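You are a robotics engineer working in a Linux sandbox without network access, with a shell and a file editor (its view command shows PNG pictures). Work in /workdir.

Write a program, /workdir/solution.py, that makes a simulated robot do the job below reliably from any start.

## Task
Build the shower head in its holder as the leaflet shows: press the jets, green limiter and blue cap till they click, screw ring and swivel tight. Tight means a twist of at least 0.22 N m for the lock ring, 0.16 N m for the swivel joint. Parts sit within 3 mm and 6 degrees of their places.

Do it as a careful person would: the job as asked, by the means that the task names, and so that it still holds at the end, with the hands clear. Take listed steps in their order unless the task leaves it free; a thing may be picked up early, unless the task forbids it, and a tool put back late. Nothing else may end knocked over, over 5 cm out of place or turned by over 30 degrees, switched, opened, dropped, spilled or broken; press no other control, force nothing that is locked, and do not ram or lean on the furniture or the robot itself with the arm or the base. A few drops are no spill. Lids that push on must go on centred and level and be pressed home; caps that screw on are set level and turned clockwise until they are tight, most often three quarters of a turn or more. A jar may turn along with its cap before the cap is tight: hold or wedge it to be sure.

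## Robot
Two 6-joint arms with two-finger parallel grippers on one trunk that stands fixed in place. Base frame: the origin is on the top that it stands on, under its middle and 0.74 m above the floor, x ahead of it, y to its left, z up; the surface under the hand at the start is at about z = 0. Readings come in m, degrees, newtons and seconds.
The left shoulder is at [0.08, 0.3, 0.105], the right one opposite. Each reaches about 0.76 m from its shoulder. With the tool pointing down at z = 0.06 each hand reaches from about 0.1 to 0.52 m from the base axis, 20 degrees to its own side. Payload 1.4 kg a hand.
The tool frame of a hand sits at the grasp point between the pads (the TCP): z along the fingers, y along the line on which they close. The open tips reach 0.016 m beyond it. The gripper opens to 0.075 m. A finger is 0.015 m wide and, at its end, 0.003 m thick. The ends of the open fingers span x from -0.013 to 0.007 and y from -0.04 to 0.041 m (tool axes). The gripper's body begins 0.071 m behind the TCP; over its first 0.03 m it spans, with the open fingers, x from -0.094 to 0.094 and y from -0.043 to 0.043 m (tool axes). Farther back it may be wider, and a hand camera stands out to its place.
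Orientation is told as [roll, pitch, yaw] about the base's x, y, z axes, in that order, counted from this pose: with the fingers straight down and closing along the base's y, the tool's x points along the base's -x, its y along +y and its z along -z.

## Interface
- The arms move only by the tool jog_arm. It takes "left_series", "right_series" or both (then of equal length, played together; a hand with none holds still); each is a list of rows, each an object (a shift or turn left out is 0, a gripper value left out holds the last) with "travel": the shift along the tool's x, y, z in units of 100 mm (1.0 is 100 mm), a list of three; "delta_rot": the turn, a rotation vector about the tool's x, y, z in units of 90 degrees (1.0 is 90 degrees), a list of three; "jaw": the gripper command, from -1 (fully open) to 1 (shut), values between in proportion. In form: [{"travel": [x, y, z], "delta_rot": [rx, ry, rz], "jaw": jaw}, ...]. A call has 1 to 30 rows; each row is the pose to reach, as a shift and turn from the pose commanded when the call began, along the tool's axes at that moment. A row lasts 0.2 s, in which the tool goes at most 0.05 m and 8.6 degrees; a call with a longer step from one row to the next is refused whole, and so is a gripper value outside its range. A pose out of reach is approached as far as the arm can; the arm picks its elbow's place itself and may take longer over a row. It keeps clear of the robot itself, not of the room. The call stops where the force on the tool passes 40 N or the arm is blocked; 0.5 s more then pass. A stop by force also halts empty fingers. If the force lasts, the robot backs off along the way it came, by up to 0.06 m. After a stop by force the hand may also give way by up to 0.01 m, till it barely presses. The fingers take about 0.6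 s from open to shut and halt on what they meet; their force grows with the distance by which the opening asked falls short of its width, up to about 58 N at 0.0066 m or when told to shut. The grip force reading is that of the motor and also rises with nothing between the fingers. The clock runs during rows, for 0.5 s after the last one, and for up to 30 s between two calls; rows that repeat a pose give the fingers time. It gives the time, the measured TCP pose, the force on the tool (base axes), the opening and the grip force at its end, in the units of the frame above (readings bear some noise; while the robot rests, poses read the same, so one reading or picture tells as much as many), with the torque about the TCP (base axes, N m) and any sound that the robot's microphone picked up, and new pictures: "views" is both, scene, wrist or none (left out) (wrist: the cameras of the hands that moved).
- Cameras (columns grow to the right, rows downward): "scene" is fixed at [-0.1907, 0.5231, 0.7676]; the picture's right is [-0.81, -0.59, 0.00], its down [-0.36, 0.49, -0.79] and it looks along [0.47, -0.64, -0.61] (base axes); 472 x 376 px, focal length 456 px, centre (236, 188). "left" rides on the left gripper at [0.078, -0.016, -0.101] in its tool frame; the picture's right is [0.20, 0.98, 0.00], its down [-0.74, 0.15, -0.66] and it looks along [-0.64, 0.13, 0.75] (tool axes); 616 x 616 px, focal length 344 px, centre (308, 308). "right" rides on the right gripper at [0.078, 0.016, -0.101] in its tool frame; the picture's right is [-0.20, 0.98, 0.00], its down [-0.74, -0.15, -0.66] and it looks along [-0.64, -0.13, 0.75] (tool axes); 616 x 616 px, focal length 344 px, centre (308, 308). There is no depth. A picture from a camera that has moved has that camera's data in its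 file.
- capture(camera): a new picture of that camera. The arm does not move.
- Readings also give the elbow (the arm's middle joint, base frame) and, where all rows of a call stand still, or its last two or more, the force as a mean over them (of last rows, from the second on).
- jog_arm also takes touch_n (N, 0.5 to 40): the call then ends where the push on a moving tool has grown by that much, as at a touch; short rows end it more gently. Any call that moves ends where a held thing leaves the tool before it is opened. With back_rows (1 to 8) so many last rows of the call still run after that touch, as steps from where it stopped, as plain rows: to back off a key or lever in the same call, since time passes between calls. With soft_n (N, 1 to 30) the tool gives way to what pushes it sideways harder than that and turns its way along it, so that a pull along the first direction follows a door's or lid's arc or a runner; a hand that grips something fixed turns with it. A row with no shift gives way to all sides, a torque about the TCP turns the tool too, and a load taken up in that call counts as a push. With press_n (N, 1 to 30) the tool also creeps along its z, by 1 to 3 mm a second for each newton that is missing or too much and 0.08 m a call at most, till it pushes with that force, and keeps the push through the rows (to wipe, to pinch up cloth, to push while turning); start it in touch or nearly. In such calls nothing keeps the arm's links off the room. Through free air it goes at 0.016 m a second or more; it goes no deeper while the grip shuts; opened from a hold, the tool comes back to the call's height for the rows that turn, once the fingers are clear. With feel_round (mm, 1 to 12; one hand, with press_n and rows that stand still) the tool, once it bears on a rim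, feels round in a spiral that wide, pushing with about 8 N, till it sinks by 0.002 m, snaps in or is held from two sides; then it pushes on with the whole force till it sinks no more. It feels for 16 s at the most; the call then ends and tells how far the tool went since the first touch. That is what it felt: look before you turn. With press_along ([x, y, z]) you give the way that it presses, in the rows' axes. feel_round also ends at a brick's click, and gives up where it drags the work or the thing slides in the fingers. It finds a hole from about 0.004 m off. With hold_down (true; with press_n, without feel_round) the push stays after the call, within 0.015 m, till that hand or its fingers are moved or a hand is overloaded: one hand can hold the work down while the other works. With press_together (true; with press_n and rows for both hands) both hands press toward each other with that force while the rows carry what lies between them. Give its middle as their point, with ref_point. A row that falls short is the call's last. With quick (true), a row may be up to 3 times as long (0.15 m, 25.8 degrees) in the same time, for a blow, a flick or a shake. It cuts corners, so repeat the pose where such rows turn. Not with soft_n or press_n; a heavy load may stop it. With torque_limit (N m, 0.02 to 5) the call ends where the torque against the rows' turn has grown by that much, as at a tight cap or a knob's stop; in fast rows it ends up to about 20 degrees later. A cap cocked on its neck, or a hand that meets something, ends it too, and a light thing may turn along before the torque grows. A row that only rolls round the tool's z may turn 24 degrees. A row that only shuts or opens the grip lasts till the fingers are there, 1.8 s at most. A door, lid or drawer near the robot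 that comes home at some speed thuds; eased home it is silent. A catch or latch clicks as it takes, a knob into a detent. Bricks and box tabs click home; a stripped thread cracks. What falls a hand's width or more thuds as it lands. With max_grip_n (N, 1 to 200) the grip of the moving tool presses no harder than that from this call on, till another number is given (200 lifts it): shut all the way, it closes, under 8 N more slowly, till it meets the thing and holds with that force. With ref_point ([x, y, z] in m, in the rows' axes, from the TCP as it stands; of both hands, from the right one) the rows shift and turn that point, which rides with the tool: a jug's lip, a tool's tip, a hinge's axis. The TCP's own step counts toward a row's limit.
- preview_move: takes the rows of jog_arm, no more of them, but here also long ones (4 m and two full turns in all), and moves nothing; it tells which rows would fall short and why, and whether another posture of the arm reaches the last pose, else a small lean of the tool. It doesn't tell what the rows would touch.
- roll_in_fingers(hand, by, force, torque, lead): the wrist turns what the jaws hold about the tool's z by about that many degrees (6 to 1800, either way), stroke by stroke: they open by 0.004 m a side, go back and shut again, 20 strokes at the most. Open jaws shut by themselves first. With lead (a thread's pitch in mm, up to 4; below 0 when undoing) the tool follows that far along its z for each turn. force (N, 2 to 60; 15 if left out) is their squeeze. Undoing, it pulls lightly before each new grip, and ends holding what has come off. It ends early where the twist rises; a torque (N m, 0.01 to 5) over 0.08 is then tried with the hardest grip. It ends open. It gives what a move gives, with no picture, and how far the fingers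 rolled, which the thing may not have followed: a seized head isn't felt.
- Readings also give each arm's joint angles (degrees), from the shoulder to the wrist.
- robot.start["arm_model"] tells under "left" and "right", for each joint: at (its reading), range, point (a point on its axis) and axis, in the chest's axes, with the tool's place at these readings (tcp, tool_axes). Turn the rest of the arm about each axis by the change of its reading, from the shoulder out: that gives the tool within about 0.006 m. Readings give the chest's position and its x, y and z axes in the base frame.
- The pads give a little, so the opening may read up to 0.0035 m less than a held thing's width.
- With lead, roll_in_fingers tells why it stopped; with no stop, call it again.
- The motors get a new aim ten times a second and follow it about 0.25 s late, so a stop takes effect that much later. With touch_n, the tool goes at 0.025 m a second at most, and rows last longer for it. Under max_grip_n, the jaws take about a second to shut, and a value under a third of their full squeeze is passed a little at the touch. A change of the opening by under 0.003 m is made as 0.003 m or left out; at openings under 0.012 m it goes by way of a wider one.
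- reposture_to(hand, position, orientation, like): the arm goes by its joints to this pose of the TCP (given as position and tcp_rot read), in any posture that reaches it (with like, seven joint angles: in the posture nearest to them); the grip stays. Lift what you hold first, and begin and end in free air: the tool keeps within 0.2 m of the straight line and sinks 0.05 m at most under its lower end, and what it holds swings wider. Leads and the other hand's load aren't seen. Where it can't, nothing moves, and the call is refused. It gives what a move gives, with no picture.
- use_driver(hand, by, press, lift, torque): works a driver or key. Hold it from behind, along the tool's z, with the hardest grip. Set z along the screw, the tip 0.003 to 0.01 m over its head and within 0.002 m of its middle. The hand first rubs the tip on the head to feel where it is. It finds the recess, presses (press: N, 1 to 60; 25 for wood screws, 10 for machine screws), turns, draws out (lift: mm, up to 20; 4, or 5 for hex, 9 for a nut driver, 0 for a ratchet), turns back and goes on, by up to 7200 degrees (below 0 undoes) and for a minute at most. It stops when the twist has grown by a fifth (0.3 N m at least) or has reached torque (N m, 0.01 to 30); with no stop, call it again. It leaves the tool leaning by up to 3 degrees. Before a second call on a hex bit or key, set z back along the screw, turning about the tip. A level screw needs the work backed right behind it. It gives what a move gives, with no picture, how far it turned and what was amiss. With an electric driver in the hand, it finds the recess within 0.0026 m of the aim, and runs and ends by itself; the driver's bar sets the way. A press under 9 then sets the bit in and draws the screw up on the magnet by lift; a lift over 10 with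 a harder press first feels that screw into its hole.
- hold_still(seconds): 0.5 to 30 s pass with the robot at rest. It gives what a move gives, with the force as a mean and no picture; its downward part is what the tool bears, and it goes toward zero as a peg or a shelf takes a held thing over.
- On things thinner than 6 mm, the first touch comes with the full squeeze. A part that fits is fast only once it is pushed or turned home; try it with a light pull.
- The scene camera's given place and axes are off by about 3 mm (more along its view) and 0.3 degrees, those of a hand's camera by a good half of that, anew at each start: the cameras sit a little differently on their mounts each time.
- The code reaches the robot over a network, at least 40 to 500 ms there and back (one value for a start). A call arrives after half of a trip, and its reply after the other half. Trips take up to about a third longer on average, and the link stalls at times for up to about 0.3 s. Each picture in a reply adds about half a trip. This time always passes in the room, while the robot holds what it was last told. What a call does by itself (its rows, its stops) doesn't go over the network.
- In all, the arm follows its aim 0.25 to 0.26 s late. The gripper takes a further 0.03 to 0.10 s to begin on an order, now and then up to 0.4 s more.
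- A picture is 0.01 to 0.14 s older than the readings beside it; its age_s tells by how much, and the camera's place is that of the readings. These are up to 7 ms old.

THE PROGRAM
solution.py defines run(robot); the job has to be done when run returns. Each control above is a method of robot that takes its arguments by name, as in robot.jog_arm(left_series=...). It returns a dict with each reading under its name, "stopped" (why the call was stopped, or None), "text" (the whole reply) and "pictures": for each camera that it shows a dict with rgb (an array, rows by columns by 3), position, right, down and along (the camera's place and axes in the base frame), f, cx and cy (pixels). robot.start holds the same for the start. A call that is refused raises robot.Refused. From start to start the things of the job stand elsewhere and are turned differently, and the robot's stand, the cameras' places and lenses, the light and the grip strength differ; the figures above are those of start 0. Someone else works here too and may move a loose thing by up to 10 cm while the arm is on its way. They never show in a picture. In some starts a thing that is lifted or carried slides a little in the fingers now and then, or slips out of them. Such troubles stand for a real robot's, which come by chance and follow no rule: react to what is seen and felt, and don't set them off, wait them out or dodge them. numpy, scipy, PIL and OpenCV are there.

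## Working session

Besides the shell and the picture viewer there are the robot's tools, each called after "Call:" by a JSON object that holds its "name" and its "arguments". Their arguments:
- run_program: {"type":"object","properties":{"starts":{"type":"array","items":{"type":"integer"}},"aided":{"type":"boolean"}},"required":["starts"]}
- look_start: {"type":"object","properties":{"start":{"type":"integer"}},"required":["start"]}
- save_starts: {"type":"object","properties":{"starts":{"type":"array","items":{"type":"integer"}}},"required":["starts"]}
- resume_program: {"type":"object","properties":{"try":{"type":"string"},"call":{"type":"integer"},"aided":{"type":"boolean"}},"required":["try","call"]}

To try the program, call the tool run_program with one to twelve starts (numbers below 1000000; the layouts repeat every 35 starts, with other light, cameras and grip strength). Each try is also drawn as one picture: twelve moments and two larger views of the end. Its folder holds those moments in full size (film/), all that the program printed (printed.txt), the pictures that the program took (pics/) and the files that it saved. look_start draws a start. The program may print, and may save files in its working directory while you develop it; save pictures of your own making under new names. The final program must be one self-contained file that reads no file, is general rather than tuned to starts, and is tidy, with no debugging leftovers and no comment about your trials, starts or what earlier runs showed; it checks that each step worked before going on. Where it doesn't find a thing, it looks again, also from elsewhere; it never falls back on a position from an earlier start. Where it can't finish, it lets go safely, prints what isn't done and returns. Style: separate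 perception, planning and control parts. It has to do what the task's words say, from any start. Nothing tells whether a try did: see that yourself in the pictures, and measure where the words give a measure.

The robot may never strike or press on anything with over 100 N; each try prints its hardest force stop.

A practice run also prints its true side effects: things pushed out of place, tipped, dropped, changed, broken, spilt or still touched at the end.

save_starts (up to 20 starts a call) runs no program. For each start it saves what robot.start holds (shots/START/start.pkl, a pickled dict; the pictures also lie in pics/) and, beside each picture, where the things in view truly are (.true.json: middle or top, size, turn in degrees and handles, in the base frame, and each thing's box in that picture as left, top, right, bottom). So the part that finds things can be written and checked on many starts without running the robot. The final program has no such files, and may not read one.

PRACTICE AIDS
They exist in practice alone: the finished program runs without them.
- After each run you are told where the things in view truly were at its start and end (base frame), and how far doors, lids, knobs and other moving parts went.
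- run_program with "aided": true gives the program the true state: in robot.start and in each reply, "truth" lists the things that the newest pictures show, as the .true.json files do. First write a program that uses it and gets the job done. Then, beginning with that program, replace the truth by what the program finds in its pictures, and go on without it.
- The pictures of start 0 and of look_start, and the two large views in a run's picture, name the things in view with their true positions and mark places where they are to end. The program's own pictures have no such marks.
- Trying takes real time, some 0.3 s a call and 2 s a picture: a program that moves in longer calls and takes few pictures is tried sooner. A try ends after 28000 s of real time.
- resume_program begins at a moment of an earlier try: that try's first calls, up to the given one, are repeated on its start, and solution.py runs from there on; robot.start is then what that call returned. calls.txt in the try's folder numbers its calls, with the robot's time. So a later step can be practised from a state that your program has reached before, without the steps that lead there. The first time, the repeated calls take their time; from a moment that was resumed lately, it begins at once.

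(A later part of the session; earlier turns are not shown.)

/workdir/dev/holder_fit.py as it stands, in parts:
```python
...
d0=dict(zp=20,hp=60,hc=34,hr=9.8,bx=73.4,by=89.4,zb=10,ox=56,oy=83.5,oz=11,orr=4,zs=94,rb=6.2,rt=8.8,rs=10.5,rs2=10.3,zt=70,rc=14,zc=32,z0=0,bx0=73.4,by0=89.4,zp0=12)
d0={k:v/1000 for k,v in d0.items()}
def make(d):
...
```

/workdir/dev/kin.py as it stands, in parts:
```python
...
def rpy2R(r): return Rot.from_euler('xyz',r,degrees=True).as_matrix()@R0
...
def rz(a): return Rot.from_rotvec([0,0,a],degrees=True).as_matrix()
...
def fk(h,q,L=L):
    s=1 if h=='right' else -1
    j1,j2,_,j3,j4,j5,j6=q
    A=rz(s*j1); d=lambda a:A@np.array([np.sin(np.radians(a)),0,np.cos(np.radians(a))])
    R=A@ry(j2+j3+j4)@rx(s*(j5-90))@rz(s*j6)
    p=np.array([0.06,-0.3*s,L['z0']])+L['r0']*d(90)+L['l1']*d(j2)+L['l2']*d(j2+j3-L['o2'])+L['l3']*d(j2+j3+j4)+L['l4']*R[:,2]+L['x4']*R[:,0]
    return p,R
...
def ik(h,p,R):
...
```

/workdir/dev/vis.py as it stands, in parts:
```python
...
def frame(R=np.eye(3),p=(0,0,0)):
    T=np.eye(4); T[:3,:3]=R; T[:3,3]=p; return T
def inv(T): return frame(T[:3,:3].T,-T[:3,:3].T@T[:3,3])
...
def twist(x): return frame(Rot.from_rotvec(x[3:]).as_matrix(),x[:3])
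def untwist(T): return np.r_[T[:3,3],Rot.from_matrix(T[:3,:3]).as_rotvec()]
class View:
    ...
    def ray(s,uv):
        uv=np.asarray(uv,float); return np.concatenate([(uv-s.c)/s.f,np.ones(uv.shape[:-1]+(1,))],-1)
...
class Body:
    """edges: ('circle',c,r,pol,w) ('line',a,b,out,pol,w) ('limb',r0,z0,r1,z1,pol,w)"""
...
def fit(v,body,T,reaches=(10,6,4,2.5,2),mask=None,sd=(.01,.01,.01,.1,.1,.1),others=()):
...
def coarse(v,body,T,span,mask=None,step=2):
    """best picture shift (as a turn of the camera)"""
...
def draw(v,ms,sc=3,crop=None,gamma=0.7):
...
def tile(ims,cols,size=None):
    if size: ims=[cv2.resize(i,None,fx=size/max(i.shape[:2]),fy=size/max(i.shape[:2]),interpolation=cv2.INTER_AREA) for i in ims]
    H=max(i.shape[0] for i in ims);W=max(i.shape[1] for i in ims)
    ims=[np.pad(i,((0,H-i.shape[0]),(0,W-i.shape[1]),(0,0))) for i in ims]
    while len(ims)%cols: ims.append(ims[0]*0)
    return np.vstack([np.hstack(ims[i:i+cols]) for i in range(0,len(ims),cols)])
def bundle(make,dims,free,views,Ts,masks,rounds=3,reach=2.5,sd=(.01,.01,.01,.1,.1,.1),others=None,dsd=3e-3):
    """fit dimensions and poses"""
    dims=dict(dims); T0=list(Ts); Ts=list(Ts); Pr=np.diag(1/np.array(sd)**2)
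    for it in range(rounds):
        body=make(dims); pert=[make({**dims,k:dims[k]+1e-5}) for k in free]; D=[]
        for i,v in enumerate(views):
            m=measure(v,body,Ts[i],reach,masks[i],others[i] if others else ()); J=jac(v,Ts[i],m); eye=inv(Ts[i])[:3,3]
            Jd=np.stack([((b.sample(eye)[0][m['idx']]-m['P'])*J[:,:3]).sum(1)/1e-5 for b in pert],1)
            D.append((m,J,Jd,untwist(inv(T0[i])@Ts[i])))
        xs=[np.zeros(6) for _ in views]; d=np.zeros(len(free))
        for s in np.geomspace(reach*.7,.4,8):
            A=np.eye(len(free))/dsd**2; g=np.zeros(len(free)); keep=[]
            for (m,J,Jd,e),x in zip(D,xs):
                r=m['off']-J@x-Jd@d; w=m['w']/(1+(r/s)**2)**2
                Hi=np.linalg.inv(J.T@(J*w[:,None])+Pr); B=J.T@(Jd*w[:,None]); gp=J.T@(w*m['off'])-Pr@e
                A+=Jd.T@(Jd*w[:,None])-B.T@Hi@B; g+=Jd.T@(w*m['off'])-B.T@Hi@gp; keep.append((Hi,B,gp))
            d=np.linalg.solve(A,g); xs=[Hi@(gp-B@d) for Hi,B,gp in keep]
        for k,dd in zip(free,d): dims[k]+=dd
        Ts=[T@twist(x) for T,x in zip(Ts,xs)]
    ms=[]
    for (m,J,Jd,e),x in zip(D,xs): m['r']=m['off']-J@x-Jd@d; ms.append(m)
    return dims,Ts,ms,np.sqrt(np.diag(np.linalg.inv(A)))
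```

Call:
{"name": "run_program", "arguments": {"starts": [33,17,0], "aided": true}}

```text
start 33: the program ran to its end; ended at 215 s after 69 calls; force stops 0; side effects: none; picture: runs/007_start33/film.png
truly, at the start (base frame, m): water spreader middle [0.436, 0.256, 0.007], turned 3.0 degrees; back shell middle [0.413, -0.299, 0.024], turned 62.0 degrees; grit filter middle [0.193, 0.058, 0.011], turned 167.0 degrees; jet insert middle [0.25, -0.021, 0.01], turned 5.0 degrees; jet insert middle [0.372, 0.162, 0.01], turned -159.0 degrees; jet insert middle [0.404, 0.384, 0.01], turned 20.0 degrees; jet insert middle [0.279, 0.237, 0.01], turned 111.0 degrees; lock ring middle [0.16, -0.017, 0.006], turned -158.0 degrees; flow limiter middle [0.218, -0.196, 0.008], turned 109.0 degrees; swivel joint middle [0.235, -0.105, 0.016], turned -88.0 degrees; dust cap middle [0.302, 0.35, 0.009], turned 107.0 degrees; shower face plate middle [0.36, -0.008, 0.053], turned -90.0 degrees; leaflet middle [0.638, 0.006, 0.133], turned -91.0 degrees
truly, at the end (base frame, m): water spreader middle [0.436, 0.256, 0.007], turned 3.0 degrees; back shell middle [0.413, -0.299, 0.024], turned 62.0 degrees; grit filter middle [0.193, 0.058, 0.011], turned 167.0 degrees; jet insert middle [0.25, -0.021, 0.01], turned 5.0 degrees; jet insert middle [0.372, 0.162, 0.01], turned -159.0 degrees; jet insert middle [0.404, 0.384, 0.01], turned 20.0 degrees; jet insert middle [0.279, 0.237, 0.01], turned 111.0 degrees; lock ring middle [0.16, -0.017, 0.006], turned -158.0 degrees; flow limiter middle [0.218, -0.196, 0.008], turned 109.0 degrees; swivel joint middle [0.235, -0.105, 0.016], turned -88.0 degrees; dust cap middle [0.302, 0.35, 0.009], turned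 107.0 degrees; shower face plate middle [0.36, -0.008, 0.053], turned -90.0 degrees
[115.4] #30 r [ 0.2977 -0.4183  0.1492] [-0.2, -9.5, 0.0] err [-2.3  1.7 -0.8] [-0.2  0.5 -0. ] F [-1.8, 1.8, -0.9] T [-0.01, -0.02, -0.05] w 0.075 g 0.0  
[126.8] #36 r [ 0.2981 -0.4186  0.1495] [-0.2, -9.7, -0.1] err [-1.9  1.4 -0.5] [-0.2  0.3 -0.1] F [-0.9, 0.3, -0.2] T [-0.03, 0.01, -0.04] w 0.075 g 0.0  
[203.3] #56 l [0.2965 0.4191 0.1495] [0.4, -9.8, 0.2] err [-3.5 -0.9 -0.5] [0.4 0.2 0.3] F [-0.2, -0.7, -1.1] T [-0.01, 0.04, 0.04] w 0.075 g 0.1  
[214.7] #62 l [0.2976 0.4197 0.1497] [0.3, -9.9, 0.0] err [-2.4 -0.3 -0.3] [0.3 0.1 0.1] F [-0.8, -0.9, -1.2] T [0.0, 0.01, -0.02] w 0.075 g 0.1

start 17: the program ran to its end; ended at 195 s after 69 calls; force stops 0; side effects: none; picture: runs/007_start17/film.png
truly, at the start (base frame, m): water spreader middle [0.326, 0.069, 0.007], turned 73.0 degrees; back shell middle [0.392, -0.366, 0.024], turned -60.0 degrees; grit filter middle [0.44, 0.179, 0.011], turned 157.0 degrees; jet insert middle [0.487, -0.086, 0.01], turned -15.0 degrees; jet insert middle [0.332, 0.266, 0.01], turned 42.0 degrees; jet insert middle [0.492, -0.187, 0.01], turned -29.0 degrees; jet insert middle [0.184, -0.055, 0.01], turned 36.0 degrees; lock ring middle [0.219, -0.189, 0.006], turned -138.0 degrees; flow limiter middle [0.266, -0.308, 0.008], turned 17.0 degrees; swivel joint middle [0.354, -0.222, 0.016], turned 160.0 degrees; dust cap middle [0.456, 0.039, 0.009], turned -95.0 degrees; shower face plate middle [0.36, -0.108, 0.053], turned -90.0 degrees; leaflet middle [0.638, -0.088, 0.133], turned -92.0 degrees
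truly, at the end (base frame, m): water spreader middle [0.326, 0.069, 0.007], turned 73.0 degrees; back shell middle [0.392, -0.366, 0.024], turned -60.0 degrees; grit filter middle [0.44, 0.179, 0.011], turned 157.0 degrees; jet insert middle [0.487, -0.086, 0.01], turned -15.0 degrees; jet insert middle [0.332, 0.266, 0.01], turned 42.0 degrees; jet insert middle [0.492, -0.187, 0.01], turned -29.0 degrees; jet insert middle [0.184, -0.055, 0.01], turned 36.0 degrees; lock ring middle [0.219, -0.189, 0.006], turned -138.0 degrees; flow limiter middle [0.266, -0.308, 0.008], turned 17.0 degrees; swivel joint middle [0.354, -0.222, 0.016], turned 160.0 degrees; dust cap middle [0.456, 0.039, 0.009], turned -95.0 degrees; shower face plate middle [0.36, -0.108, 0.053], turned -90.0 degrees
[111.2] #30 r [ 0.2991 -0.4178  0.1497] [0.2, -10.3, 1.0] err [-0.9  2.2 -0.3] [ 0.2 -0.3  1. ] F [-1.6, 1.1, -1.8] T [0.0, -0.05, 0.0] w 0.075 g 0.1  
[122.9] #36 r [ 0.2997 -0.4194  0.1493] [0.0, -10.0, 0.6] err [-0.3  0.6 -0.7] [ 0.  -0.   0.6] F [-1.3, 1.1, -0.2] T [0.01, -0.02, 0.0] w 0.075 g 0.0  
[183.0] #56 l [0.2975 0.4169 0.1504] [-0.2, -9.8, -0.9] err [-2.5 -3.1  0.4] [-0.2  0.2 -0.9] F [-2.0, -0.7, -2.1] T [-0.05, 0.03, -0.05] w 0.075 g 0.0  
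[194.5] #62 l [0.2982 0.4181 0.15  ] [-0.2, -9.7, -0.5] err [-1.8 -1.9  0. ] [-0.2  0.3 -0.5] F [-0.5, -0.6, 0.0] T [0.0, -0.01, -0.02] w 0.075 g 0.0

start 0: the program ran to its end; ended at 206 s after 72 calls; force stops 0; side effects: none; picture: runs/007_start0/film.png
truly, at the start (base frame, m): water spreader middle [0.205, 0.003, 0.007], turned -6.0 degrees; back shell middle [0.333, -0.458, 0.024], turned -99.0 degrees; grit filter middle [0.276, -0.101, 0.011], turned -126.0 degrees; jet insert middle [0.138, -0.223, 0.01], turned -20.0 degrees; jet insert middle [0.398, 0.168, 0.01], turned -61.0 degrees; jet insert middle [0.158, -0.088, 0.01], turned 179.0 degrees; jet insert middle [0.18, -0.166, 0.01], turned 125.0 degrees; lock ring middle [0.462, -0.468, 0.006], turned -149.0 degrees; flow limiter middle [0.236, -0.438, 0.008], turned 113.0 degrees; dust cap middle [0.377, -0.01, 0.009], turned 96.0 degrees; shower face plate middle [0.31, -0.258, 0.053], turned -90.0 degrees; leaflet middle [0.578, -0.191, 0.133], turned -94.0 degrees
truly, at the end (base frame, m): water spreader middle [0.205, 0.003, 0.007], turned -6.0 degrees; back shell middle [0.333, -0.458, 0.024], turned -99.0 degrees; grit filter middle [0.276, -0.101, 0.011], turned -126.0 degrees; jet insert middle [0.138, -0.223, 0.01], turned -20.0 degrees; jet insert middle [0.398, 0.168, 0.01], turned -61.0 degrees; jet insert middle [0.158, -0.088, 0.01], turned 179.0 degrees; jet insert middle [0.18, -0.166, 0.01], turned 125.0 degrees; lock ring middle [0.462, -0.468, 0.006], turned -149.0 degrees; flow limiter middle [0.236, -0.438, 0.008], turned 113.0 degrees; swivel joint middle [0.17, -0.501, 0.016], turned -4.0 degrees; shower face plate middle [0.31, -0.258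, 0.053], turned -90.0 degrees; leaflet middle [0.578, -0.191, 0.133], turned -94.0 degrees
[126.8] #30 r [ 0.2966 -0.4179  0.1509] [0.0, -9.1, 0.0] err [-3.4  2.1  0.9] [0.  0.9 0. ] F [-1.4, 1.2, -0.2] T [-0.03, 0.05, -0.03] w 0.075 g 0.1  
[138.7] #36 r [ 0.2987 -0.4195  0.1505] [-0.1, -9.6, -0.1] err [-1.3  0.5  0.5] [-0.1  0.4 -0.1] F [-0.5, 1.1, -1.4] T [-0.02, -0.04, -0.02] w 0.075 g 0.0  
[194.3] #56 l [0.2958 0.4186 0.1492] [0.0, -9.3, 0.4] err [-4.2 -1.4 -0.8] [-0.   0.7  0.4] F [-0.1, -0.3, 0.0] T [0.01, 0.07, 0.02] w 0.075 g 0.0  
[205.9] #62 l [0.2969 0.4196 0.1497] [0.1, -9.5, 0.2] err [-3.1 -0.4 -0.3] [0.1 0.5 0.2] F [-0.2, 0.5, -0.1] T [0.07, 0.03, 0.01] w 0.0749 g 0.0
```

```bash
cd /workdir/dev; cat > pnp_all.py <<'E'
import pickle,numpy as np,cv2,sys
from holder_fit import *
d0.update({k:v/1000 for k,v in dict(zp=20,hc=34,hr=9.76,bx=73.7,by=89.7,zb=10.5,ox=55,oy=82,oz=13.4,orr=4,rb=6.3,rt=9.15,rs=10.05,rs2=10.05,rc=13.85,zc=33.6,z0=1.35,bx0=73.7,by0=89.6).items()})
for run,c in(('007_start33',(0.36,-0.008)),('007_start17',(0.36,-0.108)),('007_start0',(0.31,-0.258))):
    L=pickle.load(open(f'../runs/{run}/log.pkl','rb')); H=frame(np.eye(3),(*c,0)); out=[]; b=make(d0); gs=[]
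    for e in L:
        if e['tag']!='view': continue
        v=View(pickle.load(open(f"../runs/{run}/shot{e['n']:03d}.pkl",'rb'))['pictures'][e['h']])
        mask=np.zeros((616,616),bool); mask[232:]=True; best=None
        for a in(-3,0,3):
          for k in(-.01,0,.01):
            try:
                T=frame(rz(a),(0,0,k))@inv(v.told)@H; T=coarse(v,b,T,50,mask); T,m=fit(v,b,T,mask=mask)
            except Exception: continue
            if m is not None and(best is None or m['good']>best[1]['good']): best=T,m
        if best is None: continue
        T,m=best; gs.append(round(m['good'],2))
        if m['good']>0.7 and len(m['r'])>250: out.append((e,H@inv(T),v.told))
    print(run,len(out),np.round(np.percentile(gs,[10,50,90]),2)); pickle.dump((out,c),open(f'../tmp/pnp_{run}.pkl','wb'))
E
time python3 pnp_all.py
cat > errfit.py <<'E'
import pickle,numpy as np,json,sys
from kin import *
from vis import *
from scipy.optimize import least_squares
np.set_printoptions(suppress=True,linewidth=200,precision=2)
I=[0,1,3,4,5,6]
for run in('007_start33','007_start17','007_start0'):
 D,c=pickle.load(open(f'../tmp/pnp_{run}.pkl','rb')); Hh=frame(np.eye(3),(*c,0))
 for h in('right','left'):
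  E=[d for d in D if d[0]['h']==h]
  def res(x,mode):
    o=[]
    for e,C,told in E:
        q=ik(h,*e['meas']); sg=np.clip((ik(h,*e['cmd'])-q)[I]/np.array([.15,.4,.4,.3,.25,.25]),-1,1)
        q2=q.copy(); q2[I]+=x[:6]-x[6:12]*sg
        if mode>=1:
            s=lambda a:np.sin(np.radians(a)); t4=s(q[1]+q[3]+q[4])*.15; t3=t4+s(q[1]+q[3]-13.8)*.6; t2=t3+s(q[1])
            q2[[1,3,4]]+=x[21:24]*[t2,t3,t4/.15]
        if mode>=2: q2[I]+=x[24:30]*(q-[0,20,0,70,60,90,0])[I]/57
        p,R=fk(h,q);p2,R2=fk(h,q2)
        P=frame(R2,p2)@inv(frame(R,p))@told@twist(np.r_[x[12:15]/1000,np.radians(x[15:18])])
        if mode==3: P=twist(np.r_[x[30:33]/1000,np.radians(x[33:36])])@P
        d=untwist(inv(Hh)@P@inv(C)@Hh)
        o.append(np.r_[d[:3]*1000-x[18:21],np.degrees(d[3:])*4])
    return np.r_[np.ravel(o),x[:12]*.2,x[12:15]/5,x[15:18]*2,x[18:21],x[21:]*.3]
  print(run,h,len(E),'raw',np.sqrt((res(np.zeros(36),0)[:6*len(E)].reshape(-1,6)**2).mean(0))/[1,1,1,4,4,4])
  for u in(0,1,2,3):
    r=least_squares(res,np.zeros(36),args=(u,),loss='soft_l1'); e=r.fun[:6*len(E)].reshape(-1,6)
    print('  ',u,'rms',e.std(0)/[1,1,1,4,4,4],*(('off',r.x[:6],'back',r.x[6:12],'cam',r.x[12:18],r.x[18:21]) if u==0 else (r.x[21:21+(3,9,15)[u-1]],)))
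E
python3 errfit.py
```

```text
007_start33 12 [0.9  0.93 0.96]
007_start17 17 [0.88 0.91 0.95]
007_start0 22 [0.9  0.93 0.95]
007_start33 right 9 raw [1.46 1.32 1.25 0.21 0.89 1.21]
   0 rms [0.23 0.28 0.39 0.1  0.09 0.04] off [ 0.37 -0.1  -0.21 -0.18  0.19 -1.1 ] back [0.21 0.05 0.04 0.04 0.09 0.05] cam [-0.73 -1.78 -0.07 -0.15 -0.14 -0.12] [0.65 0.05 0.1 ]
   1 rms [0.18 0.32 0.32 0.1  0.09 0.04] [0.25 0.74 0.39]
   2 rms [0.21 0.3  0.32 0.09 0.08 0.04] [ 0.67  0.62  0.47  0.   -0.47 -0.1  -0.07 -0.05  0.01]
   3 rms [0.06 0.15 0.19 0.06 0.06 0.04] [ 0.15  0.01  0.4  -0.31 -0.08  0.    0.22 -0.57 -0.07 -0.13  0.12 -0.19 -0.22 -0.41 -0.32]
007_start33 left 3 raw [21.47 18.96 18.94  2.19  5.14  2.49]
   0 rms [0.14 0.26 0.63 0.36 0.09 0.07] off [-2.05  1.59  0.38  2.38 -2.24 -4.06] back [ 0.27  0.02 -0.14 -1.09  0.19  0.07] cam [2.17 7.42 0.97 0.1  0.08 0.05] [-0.54  0.1  -0.05]
   1 rms [0.05 0.28 0.37 0.3  0.04 0.06] [-2.15 -0.2  -2.18]
   2 rms [0.09 0.22 0.22 0.23 0.04 0.05] [-0.21 -0.24 -3.22 -0.19 -0.97  2.25  0.27  0.08  0.3 ]
   3 rms [0.09 0.05 0.03 0.01 0.06 0.01] [-0.68  0.08 -0.15 -0.68 -0.5   0.09  0.48  0.08  0.04  0.43  0.13  0.38  0.32  1.46 -1.22]
007_start17 right 16 raw [11.25  7.97  7.49  1.43  4.55  2.71]
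   0 rms [0.87 0.49 0.92 0.34 0.28 0.14] off [-1.81  0.51 -0.94  3.68 -3.24  1.12] back [ 0.14 -0.02 -0.09 -0.05 -0.    0.03] cam [ 0.84  1.    2.12  0.29 -0.06 -0.06] [-8.76  0.11  0.14]
   1 rms [0.54 0.72 0.83 0.38 0.21 0.13] [-0.62 -2.03  1.32]
   2 rms [0.62 0.66 0.67 0.4  0.18 0.14] [-1.28 -0.61  1.44 -0.18 -0.12 -0.84  0.42  0.82 -0.11]
   3 rms [0.33 0.35 0.35 0.33 0.2  0.09] [ 0.05  0.49  2.25  0.02 -0.22 -0.72  0.87 -0.57 -0.06  1.41 -4.88  1.36 -0.24 -0.96  2.44]
007_start17 left 1 raw [ 5.44 33.63 22.32  4.4   0.59  0.95]
   0 rms [0. 0. 0. 0. 0. 0.] off [-0.5   1.28 -0.65  1.62  1.15 -0.56] back [ 0.5  -0.43 -0.54 -1.62 -1.15  0.56] cam [ 0.05  0.8  -0.03  0.02  0.01  0.01] [-0.01  0.01 -0.03]
   1 rms [0. 0. 0. 0. 0. 0.] [ 0.22 -0.16  0.3 ]
   2 rms [0. 0. 0. 0. 0. 0.] [ 0.21 -0.16  0.29 -0.16 -0.25 -0.07  0.2  -0.01  0.01]
   3 rms [0. 0. 0. 0. 0. 0.] [ 0.06 -0.    0.24 -0.25 -0.07 -0.    0.17 -0.01  0.01  0.08  0.07  0.14  0.64  0.13 -0.06]
007_start0 right 17 raw [1.54 5.94 3.06 1.15 0.76 2.43]
   0 rms [0.48 0.42 0.31 0.27 0.12 0.08] off [-0.07 -0.57  0.49 -0.61 -1.19 -2.44] back [ 0.16  0.03  0.01  0.08 -0.02  0.05] cam [ 0.46  1.04 -3.29 -0.02 -0.06 -0.09] [-0.17  0.07  0.07]
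   1 rms [0.3  0.44 0.27 0.28 0.1  0.08] [ 0.48 -0.09  1.12]
   2 rms [0.31 0.44 0.26 0.26 0.1  0.08] [ 0.09  0.01  0.81 -0.14  0.11 -0.2  -0.15  0.69 -0.01]
   3 rms [0.28 0.23 0.27 0.16 0.1  0.07] [ 0.43  0.24  0.81 -0.08 -0.17 -0.17 -0.72 -1.12  0.01  0.2  -0.14 -0.18  0.08 -1.56  0.54]
007_start0 left 5 raw [12.51  6.62  8.2   1.02  0.84  3.19]
   0 rms [0.54 0.53 0.7  0.07 0.11 0.05] off [ 1.52  0.12 -0.77 -1.19  2.14  4.15] back [ 0.26 -0.03  0.09  0.02  0.14  0.1 ] cam [ 0.36 -1.32 -3.1  -0.01  0.03 -0.02] [ 0.24 -0.11  0.08]
   1 rms [0.55 0.48 0.13 0.05 0.09 0.03] [1.01 0.46 0.88]
   2 rms [0.24 0.22 0.12 0.05 0.1  0.03] [ 0.49 -0.14  0.52  0.93  0.93  0.59 -0.15 -0.58 -0.52]
   3 rms [0.14 0.14 0.05 0.05 0.07 0.02] [ 0.62 -0.08 -0.24  0.87  0.46  0.61  0.17 -0.33 -0.16 -0.26 -0.16 -0.19 -0.15 -0.5   0.98]
real	0m48.636s
user	1m32.784s
sys	0m0.316s
```

```bash
cd /workdir/dev; export OMP_NUM_THREADS=1 OPENBLAS_NUM_THREADS=1; sed -i "s/len(m\['r'\])>250: out.append((e,H@inv(T),v.told))/len(m['r'])>110: out.append((e,H@inv(T),v.told,m['H']))/; s/for k in(-.01,0,.01):/for k in(0,):/" pnp_all.py; python3 pnp_all.py
cat > errfit.py <<'E'
import pickle,numpy as np,json,sys
from kin import *
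from vis import *
from scipy.optimize import least_squares
np.set_printoptions(suppress=True,linewidth=200,precision=2)
I=[0,1,3,4,5,6]
for run in('007_start33','007_start17','007_start0'):
 D,c=pickle.load(open(f'../tmp/pnp_{run}.pkl','rb')); Hh=frame(np.eye(3),(*c,0))
 for h in('right','left'):
  E=[d for d in D if d[0]['h']==h]; B=frame(np.eye(3),(.06,-.3 if h=='right' else .3,0))
  pre=[]
  for e,C,told,H in E:
        q=ik(h,*e['meas']); sg=np.clip((ik(h,*e['cmd'])-q)[I]/np.array([.15,.4,.4,.3,.25,.25]),-1,1)
        p,R=fk(h,q); cov=np.linalg.inv(H)*0.3**2*4+np.diag([3e-4]*3+[1e-3]*3)**2
        pre.append((q,sg,inv(frame(R,p))@told,C,np.linalg.cholesky(np.linalg.inv(cov)).T))
  def res(x,mode,raw=False):
    o=[]
    for q,sg,M,C,W in pre:
        q2=q.copy(); q2[I]+=x[:6]-x[6:12]*sg
        if 'g' in mode:
            s=lambda a:np.sin(np.radians(a)); t4=s(q[1]+q[3]+q[4])*.15; t3=t4+s(q[1]+q[3]-13.8)*.6; t2=t3+s(q[1])
            q2[[1,3,4]]+=x[21:24]*[t2,t3,t4/.15]
        if 's' in mode: q2[I]+=x[24:30]*(q-[0,20,0,70,60,90,0])[I]/57
        p2,R2=fk(h,q2)
        P=frame(R2,p2)@M@twist(np.r_[x[12:15]/1000,np.radians(x[15:18])*(5 if 't' in mode else 1)])
        if 'b' in mode: P=B@twist(np.r_[x[30:33]/100,np.radians(x[33:36])])@inv(B)@P
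        d=untwist(inv(Hh)@P@inv(C)@Hh)
        o.append(d*[1e3,1e3,1e3,57,57,57] if raw else W@d)
    if raw: return np.array(o)
    return np.r_[np.ravel(o),x[:12]*.2,x[12:15]/5,x[15:18]*2,x[18:21],x[21:]*.5]
  print(run,h,len(E))
  for u in('','g','s','t','b','gb','gbt','gbst'):
    r=least_squares(res,np.zeros(36),args=(u,),loss='soft_l1'); e=res(r.x,u,True)
    print('  ',f'{u:4s}',round(r.cost),np.median(abs(e),0)*1.5,*(('off',r.x[:6],'back',r.x[6:12],'cam',r.x[12:18]) if u in('','b') else ()),r.x[21:24] if u in('g','gb') else '',r.x[30:36] if u in('b','gb') else '')
E
python3 errfit.py
```

```text
007_start33 39 [0.9  0.93 0.96]
007_start17 35 [0.88 0.91 0.94]
007_start0 39 [0.9  0.93 0.95]
007_start33 right 25
        44 [0.37 0.32 0.43 0.22 0.13 0.08] off [ 0.34 -0.26  0.19 -0.43  0.07 -1.12] back [0.21 0.01 0.01 0.   0.1  0.07] cam [-0.46 -1.08 -0.48 -0.16 -0.18 -0.17]  
   g    37 [0.39 0.35 0.37 0.2  0.12 0.07] [0.28 0.62 0.37] 
   s    38 [0.44 0.29 0.39 0.19 0.15 0.08]  
   t    43 [0.37 0.32 0.43 0.22 0.13 0.07]  
   b    27 [0.17 0.37 0.27 0.1  0.08 0.07] off [-0.    0.15 -0.18 -0.27  0.04 -1.4 ] back [0.19 0.03 0.02 0.02 0.07 0.05] cam [-1.54  0.59 -1.33 -0.07 -0.02  0.01]  [-0.17  0.14 -0.25 -0.08 -0.35 -0.  ]
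   gb   24 [0.21 0.3  0.3  0.08 0.1  0.07] [0.32 0.16 0.22] [-0.08  0.18 -0.14 -0.1  -0.35  0.01]
   gbt  24 [0.21 0.3  0.3  0.08 0.1  0.07]  
   gbst 21 [0.21 0.23 0.28 0.09 0.1  0.05]  
007_start33 left 14
        112 [0.43 1.69 1.38 0.5  0.32 0.07] off [-2.86  2.38 -1.42  4.31 -2.16 -4.87] back [ 0.17 -0.05 -0.14 -0.08  0.14  0.08] cam [-0.14  4.39  0.81  0.44 -0.08 -0.03]  
   g    92 [0.34 2.02 0.71 0.67 0.41 0.11] [-0.88  2.28  0.93] 
   s    88 [0.6  1.7  0.72 0.4  0.46 0.13]  
   t    111 [0.43 1.7  1.3  0.5  0.3  0.08]  
   b    31 [0.36 0.72 0.92 0.18 0.5  0.09] off [-0.75  1.89 -1.31  5.85 -2.45 -2.91] back [0.16 0.12 0.16 0.13 0.06 0.05] cam [ 1.1   3.4  -2.13  0.21 -0.09 -0.1 ]  [ 1.89  0.21 -1.11 -0.37 -1.26  0.12]
   gb   27 [0.3  0.59 0.66 0.27 0.31 0.1 ] [0.5  0.43 0.33] [ 2.03  0.24 -0.99 -0.29 -1.22  0.1 ]
   gbt  27 [0.3  0.59 0.65 0.27 0.31 0.1 ]  
   gbst 26 [0.39 0.55 0.76 0.23 0.35 0.11]  
007_start17 right 30
        305 [1.19 1.59 1.55 0.35 0.38 0.13] off [-2.42  1.93 -2.04  3.42 -3.16  0.49] back [ 0.16  0.08 -0.12 -0.05 -0.01  0.04] cam [ 0.89  3.86  1.54  0.28 -0.04 -0.  ]  
   g    221 [0.51 1.46 0.78 0.5  0.34 0.13] [-1.29  1.09  1.36] 
   s    202 [0.5  0.78 0.66 0.53 0.34 0.2 ]  
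   t    304 [1.19 1.59 1.54 0.35 0.38 0.13]  
   b    82 [0.51 0.3  0.51 0.25 0.29 0.08] off [-1.23  0.8  -0.44  3.51 -3.72  1.53] back [ 0.17 -0.01 -0.02  0.05  0.05  0.06] cam [ 0.91  4.91 -1.61  0.23 -0.   -0.  ]  [ 1.34 -0.33 -0.49 -0.38 -0.88 -0.19]
   gb   75 [0.5  0.29 0.35 0.28 0.39 0.09] [ 0.42 -0.69  0.68] [ 1.39 -0.32 -0.12 -0.38 -0.89 -0.19]
   gbt  75 [0.49 0.29 0.36 0.28 0.4  0.09]  
   gbst 72 [0.52 0.32 0.42 0.33 0.33 0.07]  
007_start17 left 5
        8 [0.13 0.49 0.52 0.38 0.35 0.08] off [-0.21  0.86 -1.44  3.67  2.57 -0.6 ] back [ 0.21 -0.04 -0.19 -0.02  0.14  0.03] cam [2.66 1.81 4.45 0.9  0.17 0.06]  
   g    7 [0.26 0.65 0.43 0.36 0.43 0.09] [-0.26 -1.16  0.12] 
   s    6 [0.4  0.49 0.53 0.39 0.36 0.14]  
   t    7 [0.13 0.52 0.53 0.42 0.36 0.08]  
   b    4 [0.24 0.22 0.22 0.19 0.23 0.07] off [ 0.08  0.35 -2.55  5.04  2.5   0.07] back [-0.08 -0.02 -0.1   0.03  0.14  0.03] cam [ 1.36 -0.24  0.02  0.22  0.1   0.05]  [ 0.78  0.1  -0.43  0.8   0.35 -0.01]
   gb   4 [0.17 0.04 0.27 0.21 0.09 0.07] [ 0.14 -0.55 -0.41] [ 0.69 -0.13 -0.58  0.72  0.45  0.  ]
   gbt  4 [0.16 0.03 0.37 0.28 0.14 0.08]  
   gbst 3 [0.09 0.06 0.29 0.22 0.11 0.04]  
007_start0 right 29
        106 [0.52 0.56 0.47 0.46 0.11 0.05] off [-0.12 -0.56  0.49 -0.62 -1.18 -2.51] back [0.18 0.04 0.01 0.07 0.03 0.05] cam [ 0.56  1.14 -3.13  0.   -0.03 -0.06]  
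   g    96 [0.34 0.63 0.38 0.47 0.11 0.05] [ 0.44 -0.85  1.01] 
   s    93 [0.26 0.49 0.38 0.33 0.09 0.05]  
   t    106 [0.52 0.56 0.46 0.46 0.11 0.05]  
   b    50 [0.28 0.24 0.33 0.12 0.09 0.04] off [-0.33  0.96  0.12 -0.35 -1.34 -2.76] back [0.17 0.07 0.02 0.07 0.06 0.04] cam [ 0.56  2.34 -4.45 -0.01 -0.03 -0.07]  [ 0.23  0.08 -0.37  0.02 -1.46 -0.05]
   gb   47 [0.29 0.24 0.34 0.12 0.1  0.03] [ 0.36 -0.62  0.59] [ 0.25  0.09 -0.16  0.04 -1.4  -0.05]
   gbt  46 [0.29 0.24 0.34 0.12 0.1  0.03]  
   gbst 43 [0.29 0.21 0.3  0.13 0.09 0.04]  
007_start0 left 10
        26 [0.49 0.86 1.07 0.39 0.14 0.08] off [ 0.93  0.48 -1.44 -0.62  1.39  3.68] back [ 0.22 -0.02  0.04  0.06  0.12  0.11] cam [-1.98 -4.1  -2.82 -0.31  0.3   0.3 ]  
   g    17 [0.39 0.46 0.46 0.2  0.2  0.05] [0.82 0.19 0.72] 
   s    16 [0.27 0.68 0.55 0.2  0.19 0.05]  
   t    25 [0.49 0.87 1.05 0.39 0.15 0.08]  
   b    9 [0.17 0.32 0.32 0.24 0.14 0.05] off [ 0.16  1.15 -1.52 -1.5   1.53  3.05] back [0.21 0.06 0.08 0.07 0.11 0.11] cam [ 4.61  1.03  0.76  0.08 -0.1  -0.24]  [-1.47  0.34  0.19  0.23 -0.23 -0.03]
   gb   9 [0.17 0.28 0.42 0.23 0.14 0.05] [0.11 0.28 0.13] [-1.36  0.29  0.14  0.15 -0.22 -0.03]
   gbt  9 [0.17 0.28 0.38 0.21 0.14 0.05]  
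   gbst 8 [0.2  0.16 0.39 0.17 0.13 0.05]  
```

```bash
cd /workdir; cp -r runs/007_start0 runs/007a 2>/dev/null; python3 - <<'E'
import pickle,cv2,numpy as np
ims=[]
for k,h in((31,'right'),(33,'right'),(35,'right'),(57,'left')):
    r=pickle.load(open(f'runs/007_start33/shot{k:03d}.pkl','rb')); im=r['pictures'][h]['rgb'][::-1,::-1,::-1][80:400,60:560]
    print(r[h+'_width'])
    ims.append((255*(cv2.resize(im,None,fx=2,fy=2,interpolation=cv2.INTER_CUBIC)/255.)**0.5).astype(np.uint8))
cv2.imwrite('tmp/a.png',np.vstack([np.hstack(ims[:2]),np.hstack(ims[2:])]))
E
rm -rf runs/007a
```

```text
0.075
0.038
0.019
0.075
```

View /workdir/tmp/a.png

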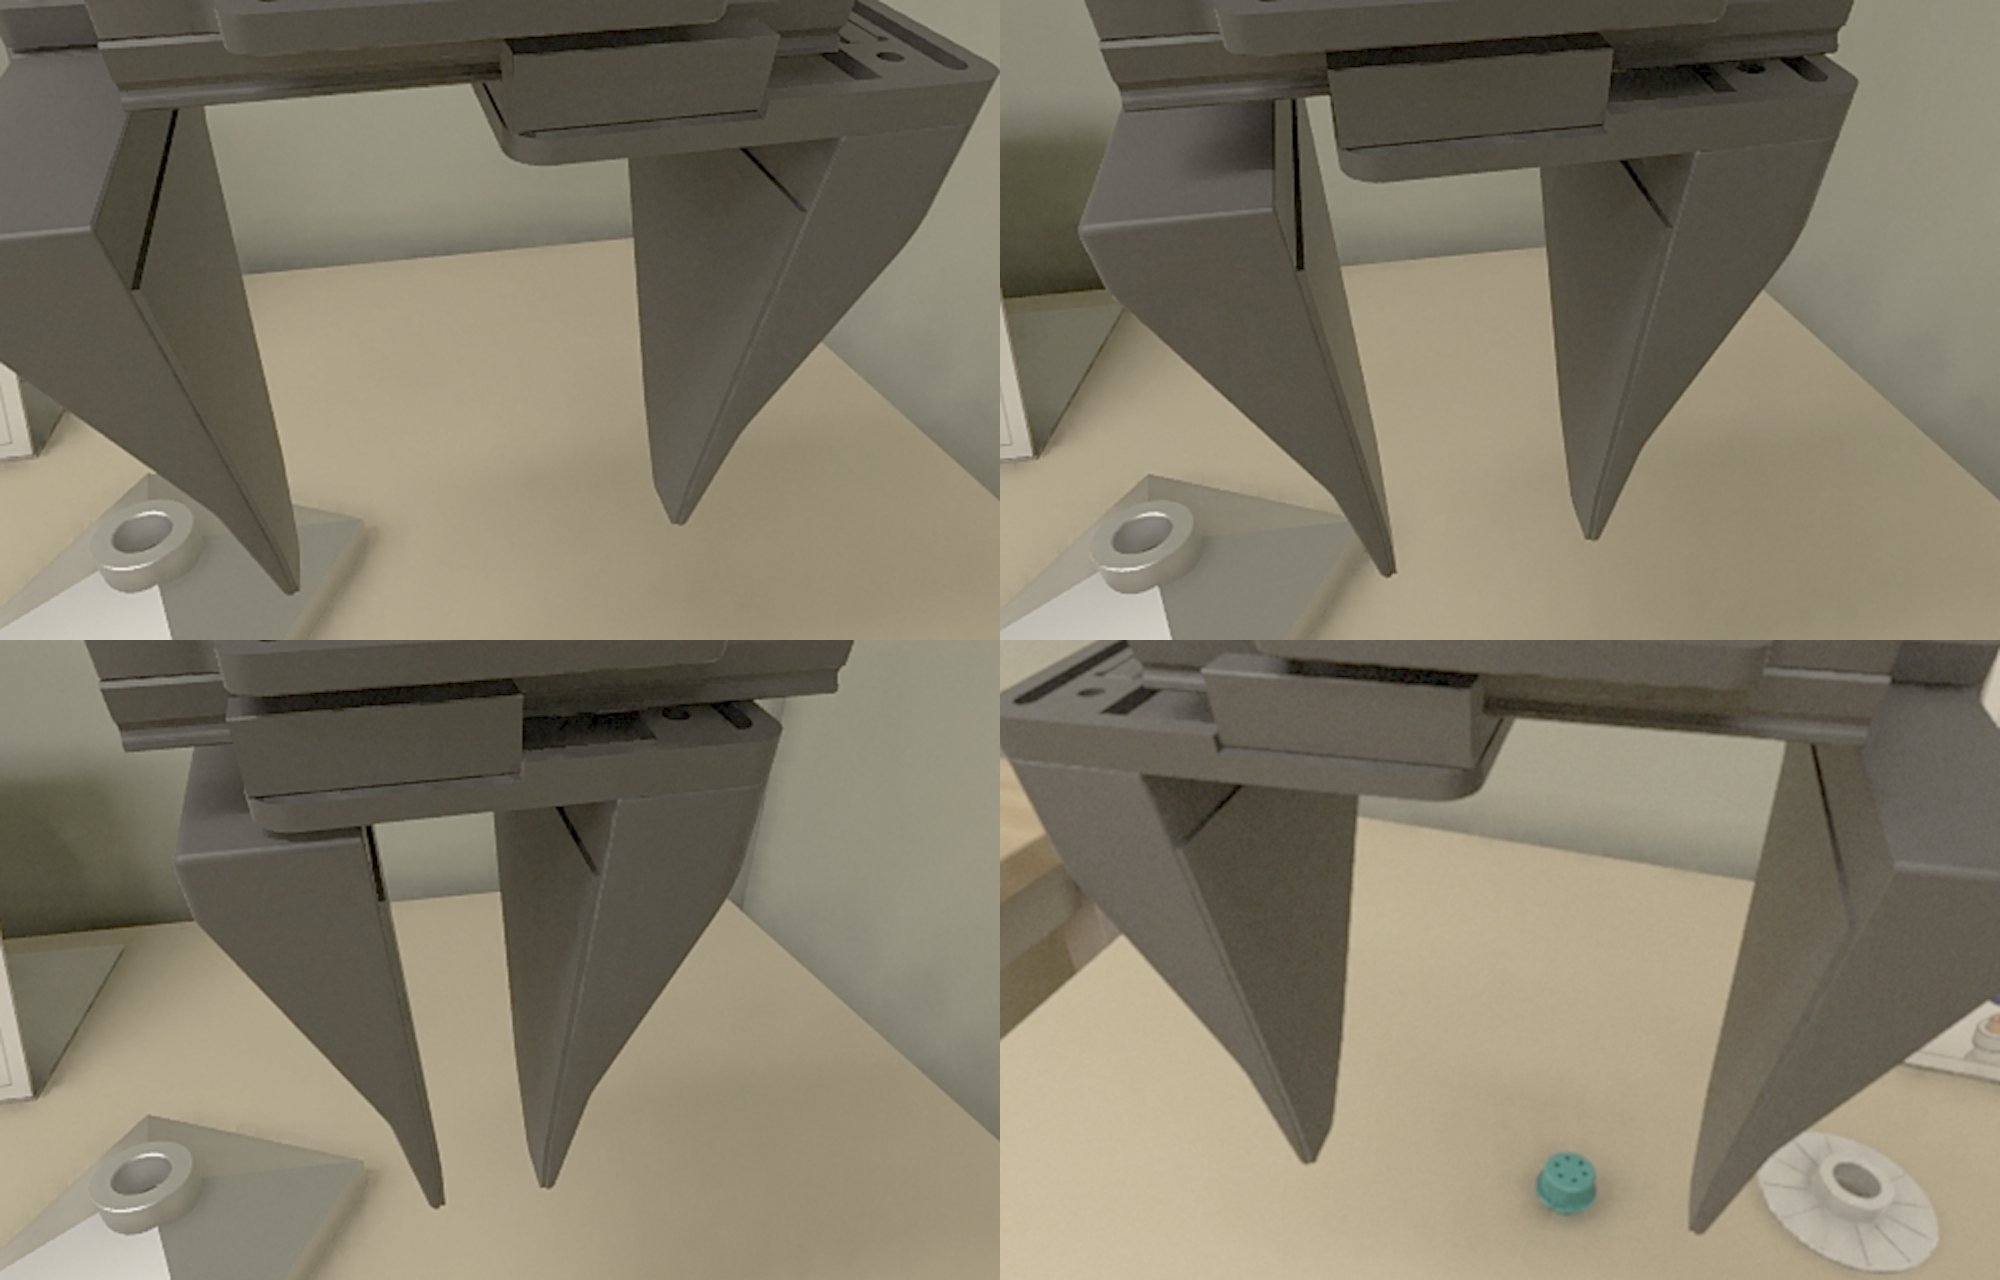

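```bash
cd /workdir/dev; python3 - <<'E'
import pickle,numpy as np
from kin import *
from vis import *
np.set_printoptions(suppress=True,linewidth=200,precision=1)
r=pickle.load(open('../runs/007_start33/shot031.pkl','rb')); v=View(r['pictures']['right'])
M=inv(frame(rpy2R(r['right_tcp_rot']),r['right_position']))@v.told; print(M[:3,3]*1000)
Z=lambda p:615-((np.array(p,float)+.5)/2-.5+[60,80])
def tri(name,s,pts):
    A=0;b=0
    for w,p in zip((.075,.038,.019),pts):
        if p is None: continue
        d=M[:3,:3]@v.ray(Z(p)); d/=np.linalg.norm(d); o=M[:3,3]-[0,s*w/2,0]; Q=np.eye(3)-np.outer(d,d); A=A+Q; b=b+Q@o
    print(name,np.linalg.solve(A,b)*1000)
tri('A tip',1,[(292,594),(390,575),(438,567)]); tri('A outer knee',1,[(210,505),(333,495),(390,482)])
tri('A inner top',1,[(92,230),(275,210),None]); tri('A inner front',1,[(136,289),(300,268),(382,258)])
tri('A outer top',1,[None,(82,232),(178,218)]); tri('A outer top2',1,[None,(110,292),(197,278)])
tri('B tip',-1,[(680,523),(593,539),(547,547)]); tri('B back knee',-1,[(654,487),(572,497),(527,505)])
tri('B outer knee',-1,[(742,428),(643,442),(592,450)]);tri('B outer up',-1,[(922,228),(790,250),(728,258)])
tri('B inner front',-1,[(805,210),(670,228),(598,235)]);tri('B corner',-1,[(998,72),(857,82),(780,88)])
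def onp(name,s,w,p):
    d=M[:3,:3]@v.ray(Z(p)); o=M[:3,3]; print(name,(o+d*(s*w/2-o[1])/d[1])*1000)
for p in((630,160),(640,330),(654,487),(672,521),(805,210),(740,370)): onp('Bplane',-1,.075,p)
for p in((207,108),(250,300),(294,525),(297,590),(136,289),(220,450)): onp('Aplane',1,.075,p)
E
```

```text
[  77.1   15.7 -100. ]
A tip [ 4.7  2.3 15.5]
A outer knee [  5.6   8.3 -13.7]
A inner top [  5.8   5.8 -61.7]
A inner front [  4.3   4.7 -53.5]
A outer top [  6.6  24.9 -62.3]
A outer top2 [  5.2  25.7 -54.1]
B tip [ 4.9 -0.5 14.7]
B back knee [-6.6  0.6 15.9]
B outer knee [  3.1  -7.5 -10.4]
B outer up [  7.5 -19.6 -50.3]
B inner front [  4.6  -3.  -53.6]
B corner [  3.3 -23.1 -68.7]
Bplane [-47.5 -37.5 -36.1]
Bplane [-28.7 -37.5  -8.6]
Bplane [ -7.3 -37.5  17.8]
Bplane [  2.8 -37.5  16.7]
Bplane [  8.5 -37.5 -56.2]
Bplane [  7.1 -37.5 -28.9]
Aplane [-44.4  37.5 -53.3]
Aplane [-30.3  37.5 -26.2]
Aplane [-5.  37.5  7.4]
Aplane [ 8.4 37.5  8.8]
Aplane [ 17.4  37.5 -61.6]
Aplane [ 14.7  37.5 -36. ]
```

```bash
cd /workdir/dev; export OMP_NUM_THREADS=1 OPENBLAS_NUM_THREADS=1; python3 - <<'E'
s=open('vis.py').read()
s=s.replace("""        body=make(dims); pert=[make({**dims,k:dims[k]+1e-5}) for k in free]; D=[]
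        for i,v in enumerate(views):
""","""        D=[]
        for i,v in enumerate(views):
            a=(args[i],) if args else ()
            body=make(dims,*a); pert=[make({**dims,k:dims[k]+1e-5},*a) for k in free]
""").replace("others=None,dsd=3e-3):","others=None,dsd=3e-3,args=None):")
open('vis.py','w').write(s)
E
cat > finger_fit.py <<'E'
import pickle,numpy as np,cv2
from kin import *
from vis import *
np.set_printoptions(suppress=True,linewidth=200,precision=2)
# finger frame: x, out (from the inner face), z
P=dict(At=(4.7,3.,14),Ak=(5.6,8.3,-12),Au=(5.2,25.7,-54),Ai=(-8,0,13),Aj=(-44,0,-45),
       Bt=(4.9,2.5,14),Bk=(3.1,7.5,-10.4),Bu=(7.5,19.6,-50),Bi=(-6.6,0,15.5),Bj=(-44,0,-40),Bf=(4.5,0,15.5),Af=(4.5,0,15.5),Ae=(-6.6,0,15.5),Be=(-6.6,0,15.5),Ak2=(5.6,8.3,-14),Bk2=(3.1,7.5,-11))
d0={k+c:v[i]/1000 for k,v in P.items() for i,c in enumerate('xoz')}
def make(d,arg):
    h,w=arg; m=1 if h=='right' else -1; E=[]
    for f,s in(('A',1),('B',-1)):
        p=lambda k:np.array([d[f+k+'x'],m*s*(w/2+d[f+k+'o']),d[f+k+'z']]); y=m*s
        def L(a,b,o,n,u0=.08,u1=.92): a,b=p(a),p(b); E.append(('line',a+(b-a)*u0,a+(b-a)*u1,o,n,1,1))
        L('t','k',(0,y,0),14); L('k2','u',(0,y,0),20); L('i','j',(0,-y,0),24,.05,.85); L('e','f',(0,-y,.5),8)
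    return Body(E,[])
if __name__=='__main__':
    views=[];Ts=[];args=[]
    def add(r,h):
        v=View(r['pictures'][h]); T=inv(v.told)@frame(rpy2R(r[h+'_tcp_rot']),r[h+'_position']); a=(h,r[h+'_width'])
        views.append(v);Ts.append(T);args.append(a)
    for run in('007_start33','007_start17','007_start0'):
        for k in(31,32,33,34,35): add(pickle.load(open(f'../runs/{run}/shot{k:03d}.pkl','rb')),'right')
        for k in(57,58,59,60,61): add(pickle.load(open(f'../runs/{run}/shot{k:03d}.pkl','rb')),'left')
    for s in range(35):
        for h in('left','right'): add(pickle.load(open(f'../shots/{s}/start.pkl','rb')),h)
    T0=list(Ts); sd=(.002,.002,.002,.003,.003,.003)
    d=d0
    for rnd in range(3):
        Ts=[fit(v,make(d,a),T,reaches=(14,10,6,4) if rnd==0 else (6,4,3),sd=sd)[0] for v,T,a in zip(views,Ts,args)]
        free=[k for k in d0 if not(k[1] in 'ijef' and k[2]=='o')]
        d,Ts,ms,s_=bundle(make,d,free,views,Ts,[None]*len(views),rounds=2,reach=(6,4,2.5)[rnd],sd=sd,args=args,dsd=1e-3)
        off=np.array([untwist(inv(a)@b)*[1,1 if h=='right' else -1,1,1,1,1] for a,b,(h,w) in zip(T0,Ts,args)])*[1e3,1e3,1e3,57,57,57]
        print('mean',off[30:].mean(0),'sd',off[30:].std(0),'good',np.percentile([np.mean(abs(m['r'])<.7) for m in ms],[5,50]))
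    print(off[:30,:3].reshape(6,15))
    print({k:tuple(float(round(d[k+c]*1000,2)) for c in 'xoz') for k in P})
    print([round(float(np.sqrt(np.mean(np.concatenate([m['r'][m['I']==i] for m in ms]).clip(-1,1)**2))),2) for i in range(8)])
    pickle.dump(d,open('../tmp/finger.pkl','wb'))
    cv2.imwrite('../tmp/a.png',tile([draw(views[i],[ms[i]],crop='auto') for i in(0,8)],2,900))
E
python3 finger_fit.py
```

```text
mean [ 1.22  0.39 -0.05  0.01  0.03 -0.01] sd [1.85 1.42 1.72 0.19 0.06 0.12] good [0.75 0.96]
mean [ 1.22  0.43 -0.02  0.01  0.03 -0.02] sd [1.85 1.42 1.75 0.21 0.11 0.12] good [0.77 0.96]
mean [ 1.23  0.44 -0.02  0.    0.03 -0.03] sd [1.85 1.42 1.75 0.21 0.13 0.12] good [0.8  0.96]
[[-0.2   1.04  0.45  0.1   1.04  0.18  0.43  0.99  0.11  0.52  0.94  0.27  1.16  1.   -0.48]
 [-0.63  1.18 -2.05 -0.47  1.08 -1.87 -0.13  0.89 -2.12  0.06  0.84 -1.78  0.38  0.9  -2.23]
 [ 2.05 -0.42  3.08  2.16 -0.49  2.59  2.52 -0.54  2.3   2.61 -0.64  2.7   2.95  0.07  2.54]
 [-1.24  1.36  0.36 -0.81  1.18 -0.2  -0.5   1.13 -0.41 -0.47  1.07  0.03 -0.21  1.15 -0.21]
 [ 1.02 -0.6   2.34  1.01 -0.73  2.21  1.23 -0.82  2.21  1.46 -0.77  2.11  1.95 -0.62  1.52]
 [ 3.76  3.14 -2.27  3.72  3.3  -2.16  4.03  3.27 -2.17  4.23  3.3  -2.21  4.53  3.16 -2.3 ]]
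{'At': (4.99, 2.67, 13.94), 'Ak': (4.96, 7.46, -12.2), 'Au': (5.53, 24.94, -54.33), 'Ai': (-12.27, 0.0, 15.51), 'Aj': (-42.24, 0.0, -46.14), 'Bt': (6.44, 1.43, 13.75), 'Bk': (6.51, 5.64, -10.93), 'Bu': (7.41, 20.05, -50.1), 'Bi': (-7.25, 0.0, 15.94), 'Bj': (-47.01, 0.0, -37.98), 'Bf': (4.5, 0.0, 14.86), 'Af': (4.5, 0.0, 16.62), 'Ae': (-6.6, 0.0, 16.75), 'Be': (-6.6, 0.0, 14.82), 'Ak2': (5.73, 7.75, -14.23), 'Bk2': (7.06, 4.61, -11.78)}
[0.13, 0.15, 0.47, 0.31, 0.09, 0.14, 0.4, 0.13]
```

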